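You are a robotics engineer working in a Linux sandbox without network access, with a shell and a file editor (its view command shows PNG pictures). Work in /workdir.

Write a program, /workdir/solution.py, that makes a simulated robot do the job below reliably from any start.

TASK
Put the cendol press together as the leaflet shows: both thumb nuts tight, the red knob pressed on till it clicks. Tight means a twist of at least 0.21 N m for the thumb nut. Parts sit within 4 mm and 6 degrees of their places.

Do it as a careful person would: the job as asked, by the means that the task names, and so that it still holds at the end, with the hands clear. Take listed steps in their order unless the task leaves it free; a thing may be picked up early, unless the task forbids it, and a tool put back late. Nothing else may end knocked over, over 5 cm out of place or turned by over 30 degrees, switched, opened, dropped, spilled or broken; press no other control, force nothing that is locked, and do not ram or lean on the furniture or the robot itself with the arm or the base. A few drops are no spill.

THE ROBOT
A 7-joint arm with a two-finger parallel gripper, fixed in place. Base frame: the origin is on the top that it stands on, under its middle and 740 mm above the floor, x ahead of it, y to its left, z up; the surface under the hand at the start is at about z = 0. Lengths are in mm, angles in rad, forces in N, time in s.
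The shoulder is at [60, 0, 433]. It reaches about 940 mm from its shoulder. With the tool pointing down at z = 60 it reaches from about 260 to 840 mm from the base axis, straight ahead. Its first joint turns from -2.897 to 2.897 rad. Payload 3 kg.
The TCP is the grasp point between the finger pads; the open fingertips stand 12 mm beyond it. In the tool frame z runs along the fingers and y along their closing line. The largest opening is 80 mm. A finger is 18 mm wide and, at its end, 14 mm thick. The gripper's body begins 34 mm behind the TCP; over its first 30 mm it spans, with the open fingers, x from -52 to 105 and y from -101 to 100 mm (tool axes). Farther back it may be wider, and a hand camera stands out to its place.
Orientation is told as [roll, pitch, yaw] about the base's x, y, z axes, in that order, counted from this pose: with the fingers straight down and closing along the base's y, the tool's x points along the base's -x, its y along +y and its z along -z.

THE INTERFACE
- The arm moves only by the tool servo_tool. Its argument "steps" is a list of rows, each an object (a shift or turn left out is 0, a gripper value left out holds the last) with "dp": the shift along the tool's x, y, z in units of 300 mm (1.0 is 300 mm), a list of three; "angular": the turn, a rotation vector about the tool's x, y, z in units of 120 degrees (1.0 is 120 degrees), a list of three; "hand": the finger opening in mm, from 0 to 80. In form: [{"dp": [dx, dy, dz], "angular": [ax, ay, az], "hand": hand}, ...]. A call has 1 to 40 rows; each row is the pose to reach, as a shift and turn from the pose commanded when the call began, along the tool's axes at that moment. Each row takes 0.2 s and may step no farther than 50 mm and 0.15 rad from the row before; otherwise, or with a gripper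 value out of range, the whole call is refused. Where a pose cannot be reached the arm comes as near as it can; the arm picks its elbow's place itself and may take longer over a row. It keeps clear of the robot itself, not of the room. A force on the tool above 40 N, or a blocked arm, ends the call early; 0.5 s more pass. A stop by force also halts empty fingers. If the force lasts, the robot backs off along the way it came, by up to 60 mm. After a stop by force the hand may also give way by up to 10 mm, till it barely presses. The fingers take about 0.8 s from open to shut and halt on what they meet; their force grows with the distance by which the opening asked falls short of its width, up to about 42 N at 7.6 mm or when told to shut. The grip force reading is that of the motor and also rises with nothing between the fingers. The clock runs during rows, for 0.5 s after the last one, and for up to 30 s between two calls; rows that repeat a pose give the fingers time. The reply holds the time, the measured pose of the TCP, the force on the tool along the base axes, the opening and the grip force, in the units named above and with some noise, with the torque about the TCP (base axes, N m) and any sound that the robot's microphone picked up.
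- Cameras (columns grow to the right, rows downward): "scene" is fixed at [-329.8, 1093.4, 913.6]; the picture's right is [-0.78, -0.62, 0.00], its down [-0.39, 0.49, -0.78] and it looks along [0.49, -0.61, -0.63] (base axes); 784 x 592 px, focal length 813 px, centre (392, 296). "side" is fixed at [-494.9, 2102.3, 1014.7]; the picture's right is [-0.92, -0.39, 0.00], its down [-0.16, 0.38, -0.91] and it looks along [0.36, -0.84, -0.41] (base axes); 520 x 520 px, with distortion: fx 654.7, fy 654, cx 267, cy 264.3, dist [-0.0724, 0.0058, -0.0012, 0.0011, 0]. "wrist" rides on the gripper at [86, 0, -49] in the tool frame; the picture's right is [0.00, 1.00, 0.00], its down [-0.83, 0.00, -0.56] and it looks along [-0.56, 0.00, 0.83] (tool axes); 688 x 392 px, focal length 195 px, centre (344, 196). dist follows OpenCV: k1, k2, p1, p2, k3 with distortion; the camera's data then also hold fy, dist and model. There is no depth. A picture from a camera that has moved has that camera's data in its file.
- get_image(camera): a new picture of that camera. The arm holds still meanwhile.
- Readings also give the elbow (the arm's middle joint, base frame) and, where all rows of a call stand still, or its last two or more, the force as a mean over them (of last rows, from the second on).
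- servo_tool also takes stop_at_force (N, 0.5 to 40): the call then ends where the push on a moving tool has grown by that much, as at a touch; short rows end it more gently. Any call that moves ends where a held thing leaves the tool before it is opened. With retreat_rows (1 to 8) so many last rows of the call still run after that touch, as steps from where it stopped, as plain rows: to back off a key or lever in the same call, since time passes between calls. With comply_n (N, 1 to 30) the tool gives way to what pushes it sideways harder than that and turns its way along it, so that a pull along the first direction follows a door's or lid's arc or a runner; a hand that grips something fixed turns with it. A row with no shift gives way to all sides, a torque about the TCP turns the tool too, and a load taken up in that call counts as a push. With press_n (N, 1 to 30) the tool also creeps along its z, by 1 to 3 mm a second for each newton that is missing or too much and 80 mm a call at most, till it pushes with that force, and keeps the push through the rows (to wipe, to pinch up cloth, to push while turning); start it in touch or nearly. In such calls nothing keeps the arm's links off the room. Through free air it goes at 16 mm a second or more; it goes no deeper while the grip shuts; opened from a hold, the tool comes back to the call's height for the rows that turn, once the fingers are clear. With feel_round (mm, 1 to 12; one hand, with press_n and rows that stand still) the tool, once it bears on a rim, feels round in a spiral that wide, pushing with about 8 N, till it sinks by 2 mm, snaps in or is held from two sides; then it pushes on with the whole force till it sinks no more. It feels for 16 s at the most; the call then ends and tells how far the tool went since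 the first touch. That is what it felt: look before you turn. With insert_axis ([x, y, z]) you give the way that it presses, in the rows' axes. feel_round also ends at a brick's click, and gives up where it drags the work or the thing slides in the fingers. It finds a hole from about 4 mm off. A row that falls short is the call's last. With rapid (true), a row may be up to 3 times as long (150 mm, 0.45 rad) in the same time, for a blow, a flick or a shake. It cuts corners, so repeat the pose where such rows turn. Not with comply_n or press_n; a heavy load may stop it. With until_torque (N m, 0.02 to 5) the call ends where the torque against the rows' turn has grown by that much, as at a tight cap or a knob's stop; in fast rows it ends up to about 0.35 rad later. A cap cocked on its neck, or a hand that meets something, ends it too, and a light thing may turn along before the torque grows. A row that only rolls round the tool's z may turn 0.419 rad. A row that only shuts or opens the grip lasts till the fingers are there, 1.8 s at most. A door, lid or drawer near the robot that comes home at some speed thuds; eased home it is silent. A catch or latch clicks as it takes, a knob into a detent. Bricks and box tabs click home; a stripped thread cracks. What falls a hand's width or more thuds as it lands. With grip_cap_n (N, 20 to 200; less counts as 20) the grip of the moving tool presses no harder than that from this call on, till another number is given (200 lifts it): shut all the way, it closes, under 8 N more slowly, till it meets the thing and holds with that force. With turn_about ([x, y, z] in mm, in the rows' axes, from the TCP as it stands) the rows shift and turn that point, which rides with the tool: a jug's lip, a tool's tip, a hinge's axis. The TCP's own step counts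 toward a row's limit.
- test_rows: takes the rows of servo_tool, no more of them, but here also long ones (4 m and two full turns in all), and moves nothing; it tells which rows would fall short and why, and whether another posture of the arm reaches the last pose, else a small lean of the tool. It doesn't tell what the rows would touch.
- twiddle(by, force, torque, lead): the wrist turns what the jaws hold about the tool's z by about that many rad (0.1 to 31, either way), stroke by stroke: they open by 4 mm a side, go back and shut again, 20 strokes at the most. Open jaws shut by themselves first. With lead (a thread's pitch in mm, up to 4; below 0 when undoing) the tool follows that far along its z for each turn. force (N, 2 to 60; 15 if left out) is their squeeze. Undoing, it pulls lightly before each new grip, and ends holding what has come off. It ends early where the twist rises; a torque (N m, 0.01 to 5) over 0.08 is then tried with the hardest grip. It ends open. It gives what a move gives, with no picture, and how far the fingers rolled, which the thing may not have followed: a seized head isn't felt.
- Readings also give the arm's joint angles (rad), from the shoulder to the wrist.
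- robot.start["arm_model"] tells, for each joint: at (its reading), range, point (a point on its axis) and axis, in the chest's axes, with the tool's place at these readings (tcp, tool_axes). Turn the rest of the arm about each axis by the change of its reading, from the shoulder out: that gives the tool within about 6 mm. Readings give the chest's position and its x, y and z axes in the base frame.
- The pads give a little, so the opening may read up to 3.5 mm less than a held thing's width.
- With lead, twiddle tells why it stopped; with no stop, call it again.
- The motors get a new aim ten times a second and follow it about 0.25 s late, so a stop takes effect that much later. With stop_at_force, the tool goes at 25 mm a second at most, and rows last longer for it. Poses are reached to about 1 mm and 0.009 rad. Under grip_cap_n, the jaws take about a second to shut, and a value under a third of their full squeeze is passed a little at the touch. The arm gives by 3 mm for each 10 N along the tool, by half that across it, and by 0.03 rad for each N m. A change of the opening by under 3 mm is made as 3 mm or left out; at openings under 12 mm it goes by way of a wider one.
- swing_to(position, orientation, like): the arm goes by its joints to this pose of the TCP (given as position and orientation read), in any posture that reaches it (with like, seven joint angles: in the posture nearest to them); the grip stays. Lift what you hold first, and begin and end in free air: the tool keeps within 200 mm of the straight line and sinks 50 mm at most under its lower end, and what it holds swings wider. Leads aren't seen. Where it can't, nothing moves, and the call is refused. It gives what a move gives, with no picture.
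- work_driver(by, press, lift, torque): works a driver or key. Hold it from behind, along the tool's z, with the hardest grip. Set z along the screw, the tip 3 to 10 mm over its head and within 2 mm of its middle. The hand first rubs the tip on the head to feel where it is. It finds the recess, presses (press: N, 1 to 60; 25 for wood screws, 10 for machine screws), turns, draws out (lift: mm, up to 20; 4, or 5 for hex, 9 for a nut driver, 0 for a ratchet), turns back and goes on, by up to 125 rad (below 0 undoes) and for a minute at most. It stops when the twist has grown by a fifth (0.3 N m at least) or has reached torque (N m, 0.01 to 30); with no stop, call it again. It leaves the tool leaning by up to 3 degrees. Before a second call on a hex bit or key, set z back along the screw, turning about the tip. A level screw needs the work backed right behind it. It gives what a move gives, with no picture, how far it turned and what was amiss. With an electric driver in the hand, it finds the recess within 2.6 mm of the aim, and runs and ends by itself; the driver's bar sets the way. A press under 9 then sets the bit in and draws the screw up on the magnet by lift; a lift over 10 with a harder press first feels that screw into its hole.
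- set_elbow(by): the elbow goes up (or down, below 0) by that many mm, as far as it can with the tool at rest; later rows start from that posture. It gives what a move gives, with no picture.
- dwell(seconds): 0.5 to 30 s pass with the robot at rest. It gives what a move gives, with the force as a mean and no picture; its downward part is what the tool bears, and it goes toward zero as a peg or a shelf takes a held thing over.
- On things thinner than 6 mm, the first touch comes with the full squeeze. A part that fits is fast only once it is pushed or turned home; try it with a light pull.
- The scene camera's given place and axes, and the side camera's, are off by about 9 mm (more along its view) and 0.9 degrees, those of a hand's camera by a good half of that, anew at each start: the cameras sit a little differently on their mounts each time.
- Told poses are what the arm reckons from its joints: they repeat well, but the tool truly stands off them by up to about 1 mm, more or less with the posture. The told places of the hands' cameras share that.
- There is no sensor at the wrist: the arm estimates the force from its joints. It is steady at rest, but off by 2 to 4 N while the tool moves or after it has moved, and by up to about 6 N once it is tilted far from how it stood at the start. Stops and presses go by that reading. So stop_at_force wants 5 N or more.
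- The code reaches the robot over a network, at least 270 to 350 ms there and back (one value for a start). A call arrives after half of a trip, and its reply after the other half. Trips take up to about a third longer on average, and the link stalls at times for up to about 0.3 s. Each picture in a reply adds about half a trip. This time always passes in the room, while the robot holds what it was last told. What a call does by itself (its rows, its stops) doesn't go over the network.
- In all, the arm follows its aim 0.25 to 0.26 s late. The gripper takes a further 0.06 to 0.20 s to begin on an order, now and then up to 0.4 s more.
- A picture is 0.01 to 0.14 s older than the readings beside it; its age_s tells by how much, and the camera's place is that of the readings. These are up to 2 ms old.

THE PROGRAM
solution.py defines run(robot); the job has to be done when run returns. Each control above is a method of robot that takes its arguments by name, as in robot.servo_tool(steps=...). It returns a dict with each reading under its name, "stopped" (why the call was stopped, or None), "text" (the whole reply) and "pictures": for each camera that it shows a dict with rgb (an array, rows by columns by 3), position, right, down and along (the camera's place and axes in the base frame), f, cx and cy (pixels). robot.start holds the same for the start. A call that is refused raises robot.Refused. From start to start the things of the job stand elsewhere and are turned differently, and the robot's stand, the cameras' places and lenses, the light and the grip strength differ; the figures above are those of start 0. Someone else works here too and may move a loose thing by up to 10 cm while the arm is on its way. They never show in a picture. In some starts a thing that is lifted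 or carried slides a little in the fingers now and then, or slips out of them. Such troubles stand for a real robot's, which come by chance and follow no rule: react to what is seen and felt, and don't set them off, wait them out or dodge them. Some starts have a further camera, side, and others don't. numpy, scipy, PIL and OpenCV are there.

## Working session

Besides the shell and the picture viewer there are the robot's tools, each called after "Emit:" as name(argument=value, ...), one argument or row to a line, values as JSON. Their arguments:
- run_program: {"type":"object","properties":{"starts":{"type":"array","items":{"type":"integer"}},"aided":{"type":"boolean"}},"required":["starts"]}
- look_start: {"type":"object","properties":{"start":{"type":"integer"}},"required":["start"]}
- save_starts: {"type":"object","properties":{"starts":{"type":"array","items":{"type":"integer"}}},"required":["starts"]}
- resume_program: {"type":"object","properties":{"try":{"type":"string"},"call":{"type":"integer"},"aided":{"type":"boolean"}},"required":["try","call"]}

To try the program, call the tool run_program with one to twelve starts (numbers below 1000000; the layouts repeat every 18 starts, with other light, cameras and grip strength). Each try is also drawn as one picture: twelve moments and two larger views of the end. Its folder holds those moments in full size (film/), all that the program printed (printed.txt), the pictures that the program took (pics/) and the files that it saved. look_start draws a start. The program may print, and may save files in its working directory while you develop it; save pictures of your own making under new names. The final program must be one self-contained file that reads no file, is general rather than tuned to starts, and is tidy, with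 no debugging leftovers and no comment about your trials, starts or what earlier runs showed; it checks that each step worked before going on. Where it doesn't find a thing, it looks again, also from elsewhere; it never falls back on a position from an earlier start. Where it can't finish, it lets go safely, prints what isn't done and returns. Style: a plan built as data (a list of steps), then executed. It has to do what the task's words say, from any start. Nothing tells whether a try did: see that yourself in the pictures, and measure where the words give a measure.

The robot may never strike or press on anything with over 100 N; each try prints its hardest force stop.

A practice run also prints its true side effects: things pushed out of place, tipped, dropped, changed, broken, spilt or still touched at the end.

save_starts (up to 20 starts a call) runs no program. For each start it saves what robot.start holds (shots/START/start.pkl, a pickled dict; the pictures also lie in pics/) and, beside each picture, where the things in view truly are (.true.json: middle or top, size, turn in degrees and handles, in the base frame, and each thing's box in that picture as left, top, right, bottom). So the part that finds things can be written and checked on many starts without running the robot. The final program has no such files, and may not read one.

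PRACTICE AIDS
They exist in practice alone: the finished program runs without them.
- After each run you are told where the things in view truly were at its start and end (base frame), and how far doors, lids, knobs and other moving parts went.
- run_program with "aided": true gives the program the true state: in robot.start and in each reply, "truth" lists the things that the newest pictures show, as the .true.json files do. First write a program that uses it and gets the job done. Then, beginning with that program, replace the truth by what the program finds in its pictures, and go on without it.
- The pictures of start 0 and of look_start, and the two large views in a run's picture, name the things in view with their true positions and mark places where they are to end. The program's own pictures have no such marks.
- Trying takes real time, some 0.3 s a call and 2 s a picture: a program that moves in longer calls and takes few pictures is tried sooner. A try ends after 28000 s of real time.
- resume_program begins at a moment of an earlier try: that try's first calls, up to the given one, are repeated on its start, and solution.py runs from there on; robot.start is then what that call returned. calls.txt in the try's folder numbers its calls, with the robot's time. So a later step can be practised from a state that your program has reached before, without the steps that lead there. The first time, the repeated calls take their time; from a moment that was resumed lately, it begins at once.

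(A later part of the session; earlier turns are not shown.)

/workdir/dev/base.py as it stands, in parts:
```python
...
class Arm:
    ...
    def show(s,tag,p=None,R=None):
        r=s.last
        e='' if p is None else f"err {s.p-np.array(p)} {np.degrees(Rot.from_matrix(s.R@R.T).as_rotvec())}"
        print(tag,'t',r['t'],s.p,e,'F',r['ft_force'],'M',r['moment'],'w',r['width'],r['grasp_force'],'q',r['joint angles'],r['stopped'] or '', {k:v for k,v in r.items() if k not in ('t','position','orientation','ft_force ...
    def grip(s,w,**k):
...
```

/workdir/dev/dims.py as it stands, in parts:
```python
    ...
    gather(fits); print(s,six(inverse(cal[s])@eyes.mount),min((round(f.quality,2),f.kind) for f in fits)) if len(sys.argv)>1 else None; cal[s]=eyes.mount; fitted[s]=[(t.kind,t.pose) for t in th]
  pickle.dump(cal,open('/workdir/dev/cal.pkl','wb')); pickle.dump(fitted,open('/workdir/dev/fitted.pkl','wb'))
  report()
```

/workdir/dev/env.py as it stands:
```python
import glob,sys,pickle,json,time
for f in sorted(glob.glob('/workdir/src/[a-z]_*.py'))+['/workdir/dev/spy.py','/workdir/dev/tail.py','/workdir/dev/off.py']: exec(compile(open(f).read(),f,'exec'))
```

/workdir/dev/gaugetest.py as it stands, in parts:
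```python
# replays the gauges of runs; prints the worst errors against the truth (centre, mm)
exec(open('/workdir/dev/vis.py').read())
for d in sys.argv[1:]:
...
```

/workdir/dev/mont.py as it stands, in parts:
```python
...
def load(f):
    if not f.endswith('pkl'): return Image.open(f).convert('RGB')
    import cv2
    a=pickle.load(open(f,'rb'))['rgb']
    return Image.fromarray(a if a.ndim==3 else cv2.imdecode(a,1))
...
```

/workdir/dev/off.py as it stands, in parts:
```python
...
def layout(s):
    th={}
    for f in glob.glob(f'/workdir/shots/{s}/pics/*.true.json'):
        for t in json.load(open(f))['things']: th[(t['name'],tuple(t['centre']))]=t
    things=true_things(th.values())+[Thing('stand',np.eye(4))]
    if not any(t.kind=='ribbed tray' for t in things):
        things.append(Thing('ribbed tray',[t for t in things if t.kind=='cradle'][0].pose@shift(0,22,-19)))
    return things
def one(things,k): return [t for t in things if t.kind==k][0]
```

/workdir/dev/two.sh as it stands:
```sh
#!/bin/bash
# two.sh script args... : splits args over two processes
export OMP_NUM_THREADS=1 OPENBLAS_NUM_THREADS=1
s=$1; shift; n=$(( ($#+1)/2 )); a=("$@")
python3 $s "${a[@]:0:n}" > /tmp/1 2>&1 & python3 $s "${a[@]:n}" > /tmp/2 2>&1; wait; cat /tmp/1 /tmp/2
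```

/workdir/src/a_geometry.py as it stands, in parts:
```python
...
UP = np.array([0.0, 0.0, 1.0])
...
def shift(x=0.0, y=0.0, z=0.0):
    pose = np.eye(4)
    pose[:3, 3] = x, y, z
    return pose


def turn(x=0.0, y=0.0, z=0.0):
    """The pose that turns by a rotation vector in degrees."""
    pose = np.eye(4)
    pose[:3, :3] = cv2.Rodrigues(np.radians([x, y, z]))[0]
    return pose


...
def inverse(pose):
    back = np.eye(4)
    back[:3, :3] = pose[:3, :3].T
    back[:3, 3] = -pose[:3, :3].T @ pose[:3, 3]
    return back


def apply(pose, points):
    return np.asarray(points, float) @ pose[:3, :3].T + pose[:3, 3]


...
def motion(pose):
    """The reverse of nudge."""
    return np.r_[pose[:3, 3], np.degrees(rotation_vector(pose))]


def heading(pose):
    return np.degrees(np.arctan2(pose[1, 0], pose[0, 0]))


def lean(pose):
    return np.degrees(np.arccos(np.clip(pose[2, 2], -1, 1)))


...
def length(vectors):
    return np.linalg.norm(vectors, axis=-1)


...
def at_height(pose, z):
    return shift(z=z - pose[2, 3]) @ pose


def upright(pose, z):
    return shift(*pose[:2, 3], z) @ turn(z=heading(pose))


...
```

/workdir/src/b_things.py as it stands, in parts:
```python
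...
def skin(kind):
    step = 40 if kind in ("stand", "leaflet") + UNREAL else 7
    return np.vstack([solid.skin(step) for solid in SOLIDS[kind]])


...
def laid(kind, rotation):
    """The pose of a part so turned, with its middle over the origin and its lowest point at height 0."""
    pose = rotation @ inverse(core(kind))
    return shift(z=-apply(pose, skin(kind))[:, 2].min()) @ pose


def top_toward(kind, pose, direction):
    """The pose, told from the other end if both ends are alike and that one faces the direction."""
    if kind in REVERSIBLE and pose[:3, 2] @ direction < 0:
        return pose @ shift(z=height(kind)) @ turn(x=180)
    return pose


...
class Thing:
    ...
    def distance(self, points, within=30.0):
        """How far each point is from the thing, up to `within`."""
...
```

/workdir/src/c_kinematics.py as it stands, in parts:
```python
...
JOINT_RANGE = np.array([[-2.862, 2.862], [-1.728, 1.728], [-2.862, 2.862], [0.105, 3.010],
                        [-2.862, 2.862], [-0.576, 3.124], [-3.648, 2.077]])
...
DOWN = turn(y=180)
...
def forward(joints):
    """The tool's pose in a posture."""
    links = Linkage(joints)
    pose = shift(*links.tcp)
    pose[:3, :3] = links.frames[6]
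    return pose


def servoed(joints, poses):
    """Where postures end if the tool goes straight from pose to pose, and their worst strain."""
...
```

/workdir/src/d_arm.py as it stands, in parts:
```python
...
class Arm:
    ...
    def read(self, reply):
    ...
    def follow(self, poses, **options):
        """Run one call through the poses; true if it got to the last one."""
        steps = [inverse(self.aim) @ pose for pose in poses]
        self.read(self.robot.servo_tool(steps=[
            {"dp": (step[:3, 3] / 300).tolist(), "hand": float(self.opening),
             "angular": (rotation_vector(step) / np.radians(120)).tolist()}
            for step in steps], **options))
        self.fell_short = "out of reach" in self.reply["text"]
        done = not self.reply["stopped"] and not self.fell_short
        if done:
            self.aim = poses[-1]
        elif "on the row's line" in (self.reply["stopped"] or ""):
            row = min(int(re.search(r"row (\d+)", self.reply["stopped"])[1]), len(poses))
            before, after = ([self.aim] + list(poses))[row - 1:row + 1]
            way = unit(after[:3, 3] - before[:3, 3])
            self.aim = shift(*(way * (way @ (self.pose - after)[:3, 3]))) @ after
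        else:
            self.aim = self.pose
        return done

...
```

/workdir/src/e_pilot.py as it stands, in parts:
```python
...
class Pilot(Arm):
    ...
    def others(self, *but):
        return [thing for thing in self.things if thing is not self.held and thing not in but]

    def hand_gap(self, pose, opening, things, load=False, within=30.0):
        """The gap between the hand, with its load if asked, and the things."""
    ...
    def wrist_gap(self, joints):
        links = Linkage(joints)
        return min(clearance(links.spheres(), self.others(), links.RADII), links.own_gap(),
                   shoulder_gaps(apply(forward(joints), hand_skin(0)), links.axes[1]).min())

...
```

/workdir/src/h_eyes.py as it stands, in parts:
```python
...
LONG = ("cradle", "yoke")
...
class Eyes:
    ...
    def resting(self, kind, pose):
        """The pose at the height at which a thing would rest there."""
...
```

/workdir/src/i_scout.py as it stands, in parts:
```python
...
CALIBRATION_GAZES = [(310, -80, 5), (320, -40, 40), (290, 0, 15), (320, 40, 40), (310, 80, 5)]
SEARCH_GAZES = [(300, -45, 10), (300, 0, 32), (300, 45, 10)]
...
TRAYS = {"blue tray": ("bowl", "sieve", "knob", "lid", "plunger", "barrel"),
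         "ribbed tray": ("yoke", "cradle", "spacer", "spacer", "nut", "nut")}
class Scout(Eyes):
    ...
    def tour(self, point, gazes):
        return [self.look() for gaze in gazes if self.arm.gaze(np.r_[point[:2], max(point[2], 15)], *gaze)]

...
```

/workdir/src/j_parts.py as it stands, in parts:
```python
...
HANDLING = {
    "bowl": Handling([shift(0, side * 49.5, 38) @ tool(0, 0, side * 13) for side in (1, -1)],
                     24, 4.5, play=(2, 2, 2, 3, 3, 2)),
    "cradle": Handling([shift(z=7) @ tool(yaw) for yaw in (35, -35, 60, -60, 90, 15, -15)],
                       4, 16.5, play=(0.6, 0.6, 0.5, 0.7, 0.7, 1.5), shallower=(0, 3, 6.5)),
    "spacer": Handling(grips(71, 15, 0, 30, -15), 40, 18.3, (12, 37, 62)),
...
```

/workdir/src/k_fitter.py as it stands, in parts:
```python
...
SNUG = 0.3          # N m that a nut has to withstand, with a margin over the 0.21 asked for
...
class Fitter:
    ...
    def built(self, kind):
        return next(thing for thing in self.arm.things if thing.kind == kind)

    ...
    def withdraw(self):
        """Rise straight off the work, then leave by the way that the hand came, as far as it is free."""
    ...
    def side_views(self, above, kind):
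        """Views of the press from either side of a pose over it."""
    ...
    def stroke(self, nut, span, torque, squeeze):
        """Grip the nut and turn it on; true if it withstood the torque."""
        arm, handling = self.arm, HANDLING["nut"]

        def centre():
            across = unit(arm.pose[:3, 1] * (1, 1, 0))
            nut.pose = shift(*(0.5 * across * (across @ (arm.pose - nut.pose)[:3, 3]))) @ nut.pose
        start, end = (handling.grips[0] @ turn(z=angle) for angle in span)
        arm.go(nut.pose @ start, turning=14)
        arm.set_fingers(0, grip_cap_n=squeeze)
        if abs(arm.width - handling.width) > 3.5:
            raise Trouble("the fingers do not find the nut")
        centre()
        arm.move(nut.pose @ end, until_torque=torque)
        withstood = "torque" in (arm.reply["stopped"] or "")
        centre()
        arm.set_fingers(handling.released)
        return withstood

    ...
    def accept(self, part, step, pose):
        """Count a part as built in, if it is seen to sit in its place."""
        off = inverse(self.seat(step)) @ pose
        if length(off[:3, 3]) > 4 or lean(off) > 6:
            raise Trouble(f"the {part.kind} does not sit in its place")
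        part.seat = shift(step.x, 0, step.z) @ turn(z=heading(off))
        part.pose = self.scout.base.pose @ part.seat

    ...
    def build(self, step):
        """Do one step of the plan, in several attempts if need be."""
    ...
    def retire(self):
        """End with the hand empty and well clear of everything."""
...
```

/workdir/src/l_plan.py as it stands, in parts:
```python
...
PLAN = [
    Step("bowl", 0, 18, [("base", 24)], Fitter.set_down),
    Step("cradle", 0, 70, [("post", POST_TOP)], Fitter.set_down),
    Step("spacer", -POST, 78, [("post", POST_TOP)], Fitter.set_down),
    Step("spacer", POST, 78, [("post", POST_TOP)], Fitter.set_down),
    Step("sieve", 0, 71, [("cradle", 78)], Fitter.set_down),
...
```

```bash
cd /workdir && cat dev/off.py; cat > dev/fake.py <<'E'
exec(open('/workdir/dev/vis.py').read())
import traceback
fitted=pickle.load(open('/workdir/dev/fitted.pkl','rb'))
def desk_of(s):
    r=dict(fitted[s])['ribbed tray']; h=45*round(heading(r)/45)
    return shift(*r[:2,3])@turn(z=h)
class Robot:
    class Refused(Exception): pass
    def __init__(s,start):
        s.start=start; s.q=np.array(start['joint angles']); s.w=80.; s.aim=forward(s.q); s.notes=[]; s.F=None; s.least=(99,'')
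        s.start=dict(start,**s.reply())
    def reply(s,stopped=None,text='',heard=''):
        p=forward(s.q)
        return dict(position=p[:3,3],orientation=Rotation.from_matrix((p@DOWN)[:3,:3]).as_euler('xyz'),ft_force=[0,0,0],width=s.w,stopped=stopped,text=text,heard=heard,**{'joint angles':s.q})
    def where(s):
        f=sys._getframe(1); n=[]
        while f:
            if 'k_fitter' in f.f_code.co_filename or 'i_scout' in f.f_code.co_filename: n.append(f.f_code.co_name)
            f=f.f_back
        return (s.F.wanted.kind if s.F.wanted else '')+':'+[x for x in n if x[0]!='<'][0]
    def check(s):
        a=s.F.arm; g=min(a.hand_gap(forward(s.q),round(s.w),a.others(s.F.wanted,getattr(s,'touch',None)),within=8),a.wrist_gap(s.q))
        if g<s.least[0]: s.least=(round(g,1),s.where())
    def servo_tool(s,steps,**k):
        start=s.F.arm.aim
        for i,row in enumerate(steps):
            goal=start@shift(*(300*np.array(row['dp'])))@turn(*(120*np.array(row['angular'])))
            q=s.q
            for _ in range(30):
                q=np.clip(servoed(q[None],[forward(q),goal])[0][0],*JOINT_RANGE.T); e=motion(inverse(forward(q))@goal)
                if length(e)<0.05: break
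            s.q=q
            if i%3==0 or i==len(steps)-1: s.check()
            if length(e)>3: s.notes.append('SHORT '+s.where()); return s.reply(text='out of reach')
        s.w=max(row['hand'],s.stop) if s.stop and row['hand']<s.w+.01 and s.w>=s.stop else min(row['hand'],s.stop) if s.stop==16.5 and s.w<=16.5 else row['hand']
        if s.stop==16.5 and row['hand']<16: s.w=row['hand']
        return s.reply(stopped='torque' if k.get('until_torque')==SNUG else None,heard='snap')
    stop=0
    def swing_to(s,like,**k):
        for q in np.linspace(s.q,like,6): s.q=q; s.check()
        return s.reply()
class Oracle(Scout):
    def look(s): return None
    def review(s,v,n): return True
    def track(s,*a): return True
    def pinpoint(s,t,*a): return t.pose
    def gauge(s,*a): return True
    def recover(s,part):
        if not s.tour(part.middle*(1,1,0),SEARCH_GAZES[1:2]) and not s.tour(part.middle*(1,1,0),SEARCH_GAZES): s.arm.robot.notes.append('NOGAZE')
        part.pose=settle_pose(s,part); return part
def settle_pose(s,part):
    p=top_toward(part.kind,part.pose,UP); m=part.middle
    if lean(p)<{'spacer':14,'plunger':25,'barrel':35}.get(part.kind,45): return s.resting(part.kind,shift(*m)@turn(z=heading(p)))
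    floor=s.resting(part.kind,shift(*m)); d=np.degrees(np.arctan2(p[1,2],p[0,2]))
    t=180 if lean(p)>120 else {'plunger':97.5,'knob':55}.get(part.kind,90)
    return floor@laid(part.kind,turn(z=d)@turn(y=t)@turn(z=90))
class Sim(Fitter):
    def shut_on(s,part,way,views): s.arm.robot.stop=way.shut; return super().shut_on(part,way,views)
    def approach(s,part,way): s.arm.robot.stop=0; s.arm.robot.touch=part; return super().approach(part,way)
    def inspect(s,part,step):
        part.pose=upright(part.pose,step.z); s.withdraw(); s.side_views(s.arm.aim,part.kind); s.accept(part,step,part.pose)
    def draw_out(s,part):
        r=super().draw_out(part); s.arm.robot.notes.append('hook' if r else 'NOHOOK'); return r
    def rearrange(s,part):
        r=super().rearrange(part); s.arm.robot.notes.append(('rearr ' if r else 'NOREARR ')+part.kind); return r
    def sweep(s,nut,sense):
        a=super().sweep(nut,sense); s.sp=getattr(s,'sp',0)*(sense>0)+abs(a)
        if sense>0 and s.sp<70: s.arm.robot.notes.append(f'span{s.sp}')
        return a
def world(seed):
    rng=np.random.default_rng(seed); i,j=rng.integers(18,size=2)
    move=desk_of(j)@inverse(desk_of(i))
    R=Robot(pickle.load(open(f'/workdir/shots/{j}/start.pkl','rb'))); F=R.F=Sim(R); F.scout=Oracle(F.arm); arm=F.arm
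    arm.things+=[Thing(k,move@p) for k,p in fitted[i]]; F.scout.base=b=one(arm.things,'base')
    for _ in range(20):
        p=b.pose@turn(z=rng.uniform(0,180))
        if min(t.distance(apply(p,skin('base'))).min() for t in arm.others(b))>8: b.pose=p; break
    L=one(arm.things,'leaflet').pose
    arm.things+=[Thing('fence',L@shift(y=97)),Thing('fence',L@turn(z=-90)@shift(y=(inverse(L)@one(arm.things,'ribbed tray').pose)[0,3]+290))]
    for t in rng.permutation([t for t in arm.things if t.kind in HANDLING and t.kind not in LONG])[:3]:
        for _ in range(20):
            p=F.scout.resting(t.kind,shift(*rng.uniform(-70,70,2))@t.pose)
            if min(o.distance(apply(p,skin(t.kind))+(3 if 'tray' in o.kind else 0)*UP).min()+(8*('tray' in o.kind)) for o in arm.others(t))>10 and length(p[:2,3])>290: t.pose=p; break
    return F,rng,(i,j)
E
cat > dev/plantest.py <<'E'
exec(open('/workdir/dev/fake.py').read())
_p=print
for s in map(int,sys.argv[1:]):
    F,rng,ij=world(s); R=F.arm.robot; t0=time.time(); print=lambda *a:('Attempt' in a[0]) and R.notes.append(a[0][8:])
    try:
        F.arm.move(at_height(F.arm.aim,335))
        n=[len(F.scout.tour(F.scout.base.pose[:3,3],CALIBRATION_GAZES))]+[len(F.scout.tour(F.built(t).pose[:3,3],SEARCH_GAZES)) for t in TRAYS]
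        if n!=[5,3,3]: R.notes.append(str(n))
        for st in PLAN: F.build(st)
        F.retire()
    except Trouble as t: R.notes.append(f'FAIL {t}')
    except Exception: R.notes.append(traceback.format_exc()[-500:])
    _p(s,*ij,*R.least,'|'.join(dict.fromkeys(R.notes))[:330],f'{time.time()-t0:.0f}s',flush=True)
E
timeout 560 dev/two.sh dev/plantest.py 0 1 2 3 4 5
```

```text
import json,glob
def layout(s):
    th={}
    for f in glob.glob(f'/workdir/shots/{s}/pics/*.true.json'):
        for t in json.load(open(f))['things']: th[(t['name'],tuple(t['centre']))]=t
    things=true_things(th.values())+[Thing('stand',np.eye(4))]
    if not any(t.kind=='ribbed tray' for t in things):
        things.append(Thing('ribbed tray',[t for t in things if t.kind=='cradle'][0].pose@shift(0,22,-19)))
    return things
def one(things,k): return [t for t in things if t.kind==k][0]
0 15 11 99  , 3] / 300).tolist(), "hand": float(self.opening),
        ^^^^^^^^^^^^^^^^^^^^^^^^^^^^^^^^^^^^^^^^^^^^^^^^^^^^^^^^^^^^^^^^^
         "angular": (rotation_vector(step) / np.radians(120)).tolist()}
         ^^^^^^^^^^^^^^^^^^^^^^^^^^^^^^^^^^^^^^^^^^^^^^^^^^^^^^^^^^^^^^
        for step in steps], **options))
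        ^^^^^^^^^^^^^ 0s
1 8 9 99  , 3] / 300).tolist(), "hand": float(self.opening),
        ^^^^^^^^^^^^^^^^^^^^^^^^^^^^^^^^^^^^^^^^^^^^^^^^^^^^^^^^^^^^^^^^^
         "angular": (rotation_vector(step) / np.radians(120)).tolist()}
         ^^^^^^^^^^^^^^^^^^^^^^^^^^^^^^^^^^^^^^^^^^^^^^^^^^^^^^^^^^^^^^
        for step in steps], **options))
        ^^^^^^^^^^^^^ 0s
2 15 4 99  , 3] / 300).tolist(), "hand": float(self.opening),
        ^^^^^^^^^^^^^^^^^^^^^^^^^^^^^^^^^^^^^^^^^^^^^^^^^^^^^^^^^^^^^^^^^
         "angular": (rotation_vector(step) / np.radians(120)).tolist()}
         ^^^^^^^^^^^^^^^^^^^^^^^^^^^^^^^^^^^^^^^^^^^^^^^^^^^^^^^^^^^^^^
        for step in steps], **options))
        ^^^^^^^^^^^^^ 0s
3 14 1 99  , 3] / 300).tolist(), "hand": float(self.opening),
        ^^^^^^^^^^^^^^^^^^^^^^^^^^^^^^^^^^^^^^^^^^^^^^^^^^^^^^^^^^^^^^^^^
         "angular": (rotation_vector(step) / np.radians(120)).tolist()}
         ^^^^^^^^^^^^^^^^^^^^^^^^^^^^^^^^^^^^^^^^^^^^^^^^^^^^^^^^^^^^^^
        for step in steps], **options))
        ^^^^^^^^^^^^^ 0s
4 13 16 99  , 3] / 300).tolist(), "hand": float(self.opening),
        ^^^^^^^^^^^^^^^^^^^^^^^^^^^^^^^^^^^^^^^^^^^^^^^^^^^^^^^^^^^^^^^^^
         "angular": (rotation_vector(step) / np.radians(120)).tolist()}
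         ^^^^^^^^^^^^^^^^^^^^^^^^^^^^^^^^^^^^^^^^^^^^^^^^^^^^^^^^^^^^^^
        for step in steps], **options))
        ^^^^^^^^^^^^^ 0s
5 12 14 99  , 3] / 300).tolist(), "hand": float(self.opening),
        ^^^^^^^^^^^^^^^^^^^^^^^^^^^^^^^^^^^^^^^^^^^^^^^^^^^^^^^^^^^^^^^^^
         "angular": (rotation_vector(step) / np.radians(120)).tolist()}
         ^^^^^^^^^^^^^^^^^^^^^^^^^^^^^^^^^^^^^^^^^^^^^^^^^^^^^^^^^^^^^^
        for step in steps], **options))
        ^^^^^^^^^^^^^ 0s
```

```bash
cd /workdir && ls && ls src dev && wc -l src/* && cat dev/fake.py dev/plantest.py
```

```text
__pycache__
dev
pics
runs
shots
solution.py
src
start0
v
dev:
ba.py
base.py
c.sh
cal.pkl
dims.py
dropexp.py
edgeres.py
env.py
exp.sh
exp1.py
fake.py
fall.py
fall.sh
final.sh
findtest.py
fitted.pkl
gaugetest.py
kin0.py
l.sh
lg.sh
mk.sh
mkslip.sh
mont.py
n.sh
null_.py
nutflip.py
nutstat.py
off.py
ortho.py
overturn.py
plantest.py
qstat.py
rearr.py
res.py
safe_055.py
selfgap.py
show.py
slides.py
slip.py
spy.py
sub.py
sumf.py
swings.py
tail.py
tr.sh
two.sh
vis.py

src:
a_geometry.py
b_things.py
c_kinematics.py
d_arm.py
e_pilot.py
f_looks.py
g_view.py
h_eyes.py
i_scout.py
j_parts.py
k_fitter.py
l_plan.py
  159 src/a_geometry.py
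  108 src/b_things.py
  157 src/c_kinematics.py
   79 src/d_arm.py
  200 src/e_pilot.py
  106 src/f_looks.py
  147 src/g_view.py
  251 src/h_eyes.py
  175 src/i_scout.py
   99 src/j_parts.py
  511 src/k_fitter.py
   38 src/l_plan.py
 2030 total
exec(open('/workdir/dev/vis.py').read())
import traceback
fitted=pickle.load(open('/workdir/dev/fitted.pkl','rb'))
def desk_of(s):
    r=dict(fitted[s])['ribbed tray']; h=45*round(heading(r)/45)
    return shift(*r[:2,3])@turn(z=h)
class Robot:
    class Refused(Exception): pass
    def __init__(s,start):
        s.start=start; s.q=np.array(start['joint angles']); s.w=80.; s.aim=forward(s.q); s.notes=[]; s.F=None; s.least=(99,'')
        s.start=dict(start,**s.reply())
    def reply(s,stopped=None,text='',heard=''):
        p=forward(s.q)
        return dict(position=p[:3,3],orientation=Rotation.from_matrix((p@DOWN)[:3,:3]).as_euler('xyz'),ft_force=[0,0,0],width=s.w,stopped=stopped,text=text,heard=heard,**{'joint angles':s.q})
    def where(s):
        f=sys._getframe(1); n=[]
        while f:
            if 'k_fitter' in f.f_code.co_filename or 'i_scout' in f.f_code.co_filename: n.append(f.f_code.co_name)
            f=f.f_back
        return (s.F.wanted.kind if s.F.wanted else '')+':'+[x for x in n if x[0]!='<'][0]
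    def check(s):
        a=s.F.arm; g=min(a.hand_gap(forward(s.q),round(s.w),a.others(s.F.wanted,getattr(s,'touch',None)),within=8),a.wrist_gap(s.q))
        if g<s.least[0]: s.least=(round(g,1),s.where())
    def servo_tool(s,steps,**k):
        start=s.F.arm.aim
        for i,row in enumerate(steps):
            goal=start@shift(*(300*np.array(row['dp'])))@turn(*(120*np.array(row['angular'])))
            q=s.q
            for _ in range(30):
                q=np.clip(servoed(q[None],[forward(q),goal])[0][0],*JOINT_RANGE.T); e=motion(inverse(forward(q))@goal)
                if length(e)<0.05: break
            s.q=q
            if i%3==0 or i==len(steps)-1: s.check()
            if length(e)>3: s.notes.append('SHORT '+s.where()); return s.reply(text='out of reach')
        s.w=max(row['hand'],s.stop) if s.stop and row['hand']<s.w+.01 and s.w>=s.stop else min(row['hand'],s.stop) if s.stop==16.5 and s.w<=16.5 else row['hand']
        if s.stop==16.5 and row['hand']<16: s.w=row['hand']
        return s.reply(stopped='torque' if k.get('until_torque')==SNUG else None,heard='snap')
    stop=0
    def swing_to(s,like,**k):
        for q in np.linspace(s.q,like,6): s.q=q; s.check()
        return s.reply()
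class Oracle(Scout):
    def look(s): return None
    def review(s,v,n): return True
    def track(s,*a): return True
    def pinpoint(s,t,*a): return t.pose
    def gauge(s,*a): return True
    def recover(s,part):
        if not s.tour(part.middle*(1,1,0),SEARCH_GAZES[1:2]) and not s.tour(part.middle*(1,1,0),SEARCH_GAZES): s.arm.robot.notes.append('NOGAZE')
        part.pose=settle_pose(s,part); return part
def settle_pose(s,part):
    p=top_toward(part.kind,part.pose,UP); m=part.middle
    if lean(p)<{'spacer':14,'plunger':25,'barrel':35}.get(part.kind,45): return s.resting(part.kind,shift(*m)@turn(z=heading(p)))
    floor=s.resting(part.kind,shift(*m)); d=np.degrees(np.arctan2(p[1,2],p[0,2]))
    t=180 if lean(p)>120 else {'plunger':97.5,'knob':55}.get(part.kind,90)
    return floor@laid(part.kind,turn(z=d)@turn(y=t)@turn(z=90))
class Sim(Fitter):
    def shut_on(s,part,way,views): s.arm.robot.stop=way.shut; return super().shut_on(part,way,views)
    def approach(s,part,way): s.arm.robot.stop=0; s.arm.robot.touch=part; return super().approach(part,way)
    def inspect(s,part,step):
        part.pose=upright(part.pose,step.z); s.withdraw(); s.side_views(s.arm.aim,part.kind); s.accept(part,step,part.pose)
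    def draw_out(s,part):
        r=super().draw_out(part); s.arm.robot.notes.append('hook' if r else 'NOHOOK'); return r
    def rearrange(s,part):
        r=super().rearrange(part); s.arm.robot.notes.append(('rearr ' if r else 'NOREARR ')+part.kind); return r
    def sweep(s,nut,sense):
        a=super().sweep(nut,sense); s.sp=getattr(s,'sp',0)*(sense>0)+abs(a)
        if sense>0 and s.sp<70: s.arm.robot.notes.append(f'span{s.sp}')
        return a
def world(seed):
    rng=np.random.default_rng(seed); i,j=rng.integers(18,size=2)
    move=desk_of(j)@inverse(desk_of(i))
    R=Robot(pickle.load(open(f'/workdir/shots/{j}/start.pkl','rb'))); F=R.F=Sim(R); F.scout=Oracle(F.arm); arm=F.arm
    arm.things+=[Thing(k,move@p) for k,p in fitted[i]]; F.scout.base=b=one(arm.things,'base')
    for _ in range(20):
        p=b.pose@turn(z=rng.uniform(0,180))
        if min(t.distance(apply(p,skin('base'))).min() for t in arm.others(b))>8: b.pose=p; break
    L=one(arm.things,'leaflet').pose
    arm.things+=[Thing('fence',L@shift(y=97)),Thing('fence',L@turn(z=-90)@shift(y=(inverse(L)@one(arm.things,'ribbed tray').pose)[0,3]+290))]
    for t in rng.permutation([t for t in arm.things if t.kind in HANDLING and t.kind not in LONG])[:3]:
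        for _ in range(20):
            p=F.scout.resting(t.kind,shift(*rng.uniform(-70,70,2))@t.pose)
            if min(o.distance(apply(p,skin(t.kind))+(3 if 'tray' in o.kind else 0)*UP).min()+(8*('tray' in o.kind)) for o in arm.others(t))>10 and length(p[:2,3])>290: t.pose=p; break
    return F,rng,(i,j)
exec(open('/workdir/dev/fake.py').read())
_p=print
for s in map(int,sys.argv[1:]):
    F,rng,ij=world(s); R=F.arm.robot; t0=time.time(); print=lambda *a:('Attempt' in a[0]) and R.notes.append(a[0][8:])
    try:
        F.arm.move(at_height(F.arm.aim,335))
        n=[len(F.scout.tour(F.scout.base.pose[:3,3],CALIBRATION_GAZES))]+[len(F.scout.tour(F.built(t).pose[:3,3],SEARCH_GAZES)) for t in TRAYS]
        if n!=[5,3,3]: R.notes.append(str(n))
        for st in PLAN: F.build(st)
        F.retire()
    except Trouble as t: R.notes.append(f'FAIL {t}')
    except Exception: R.notes.append(traceback.format_exc()[-500:])
    _p(s,*ij,*R.least,'|'.join(dict.fromkeys(R.notes))[:330],f'{time.time()-t0:.0f}s',flush=True)
```

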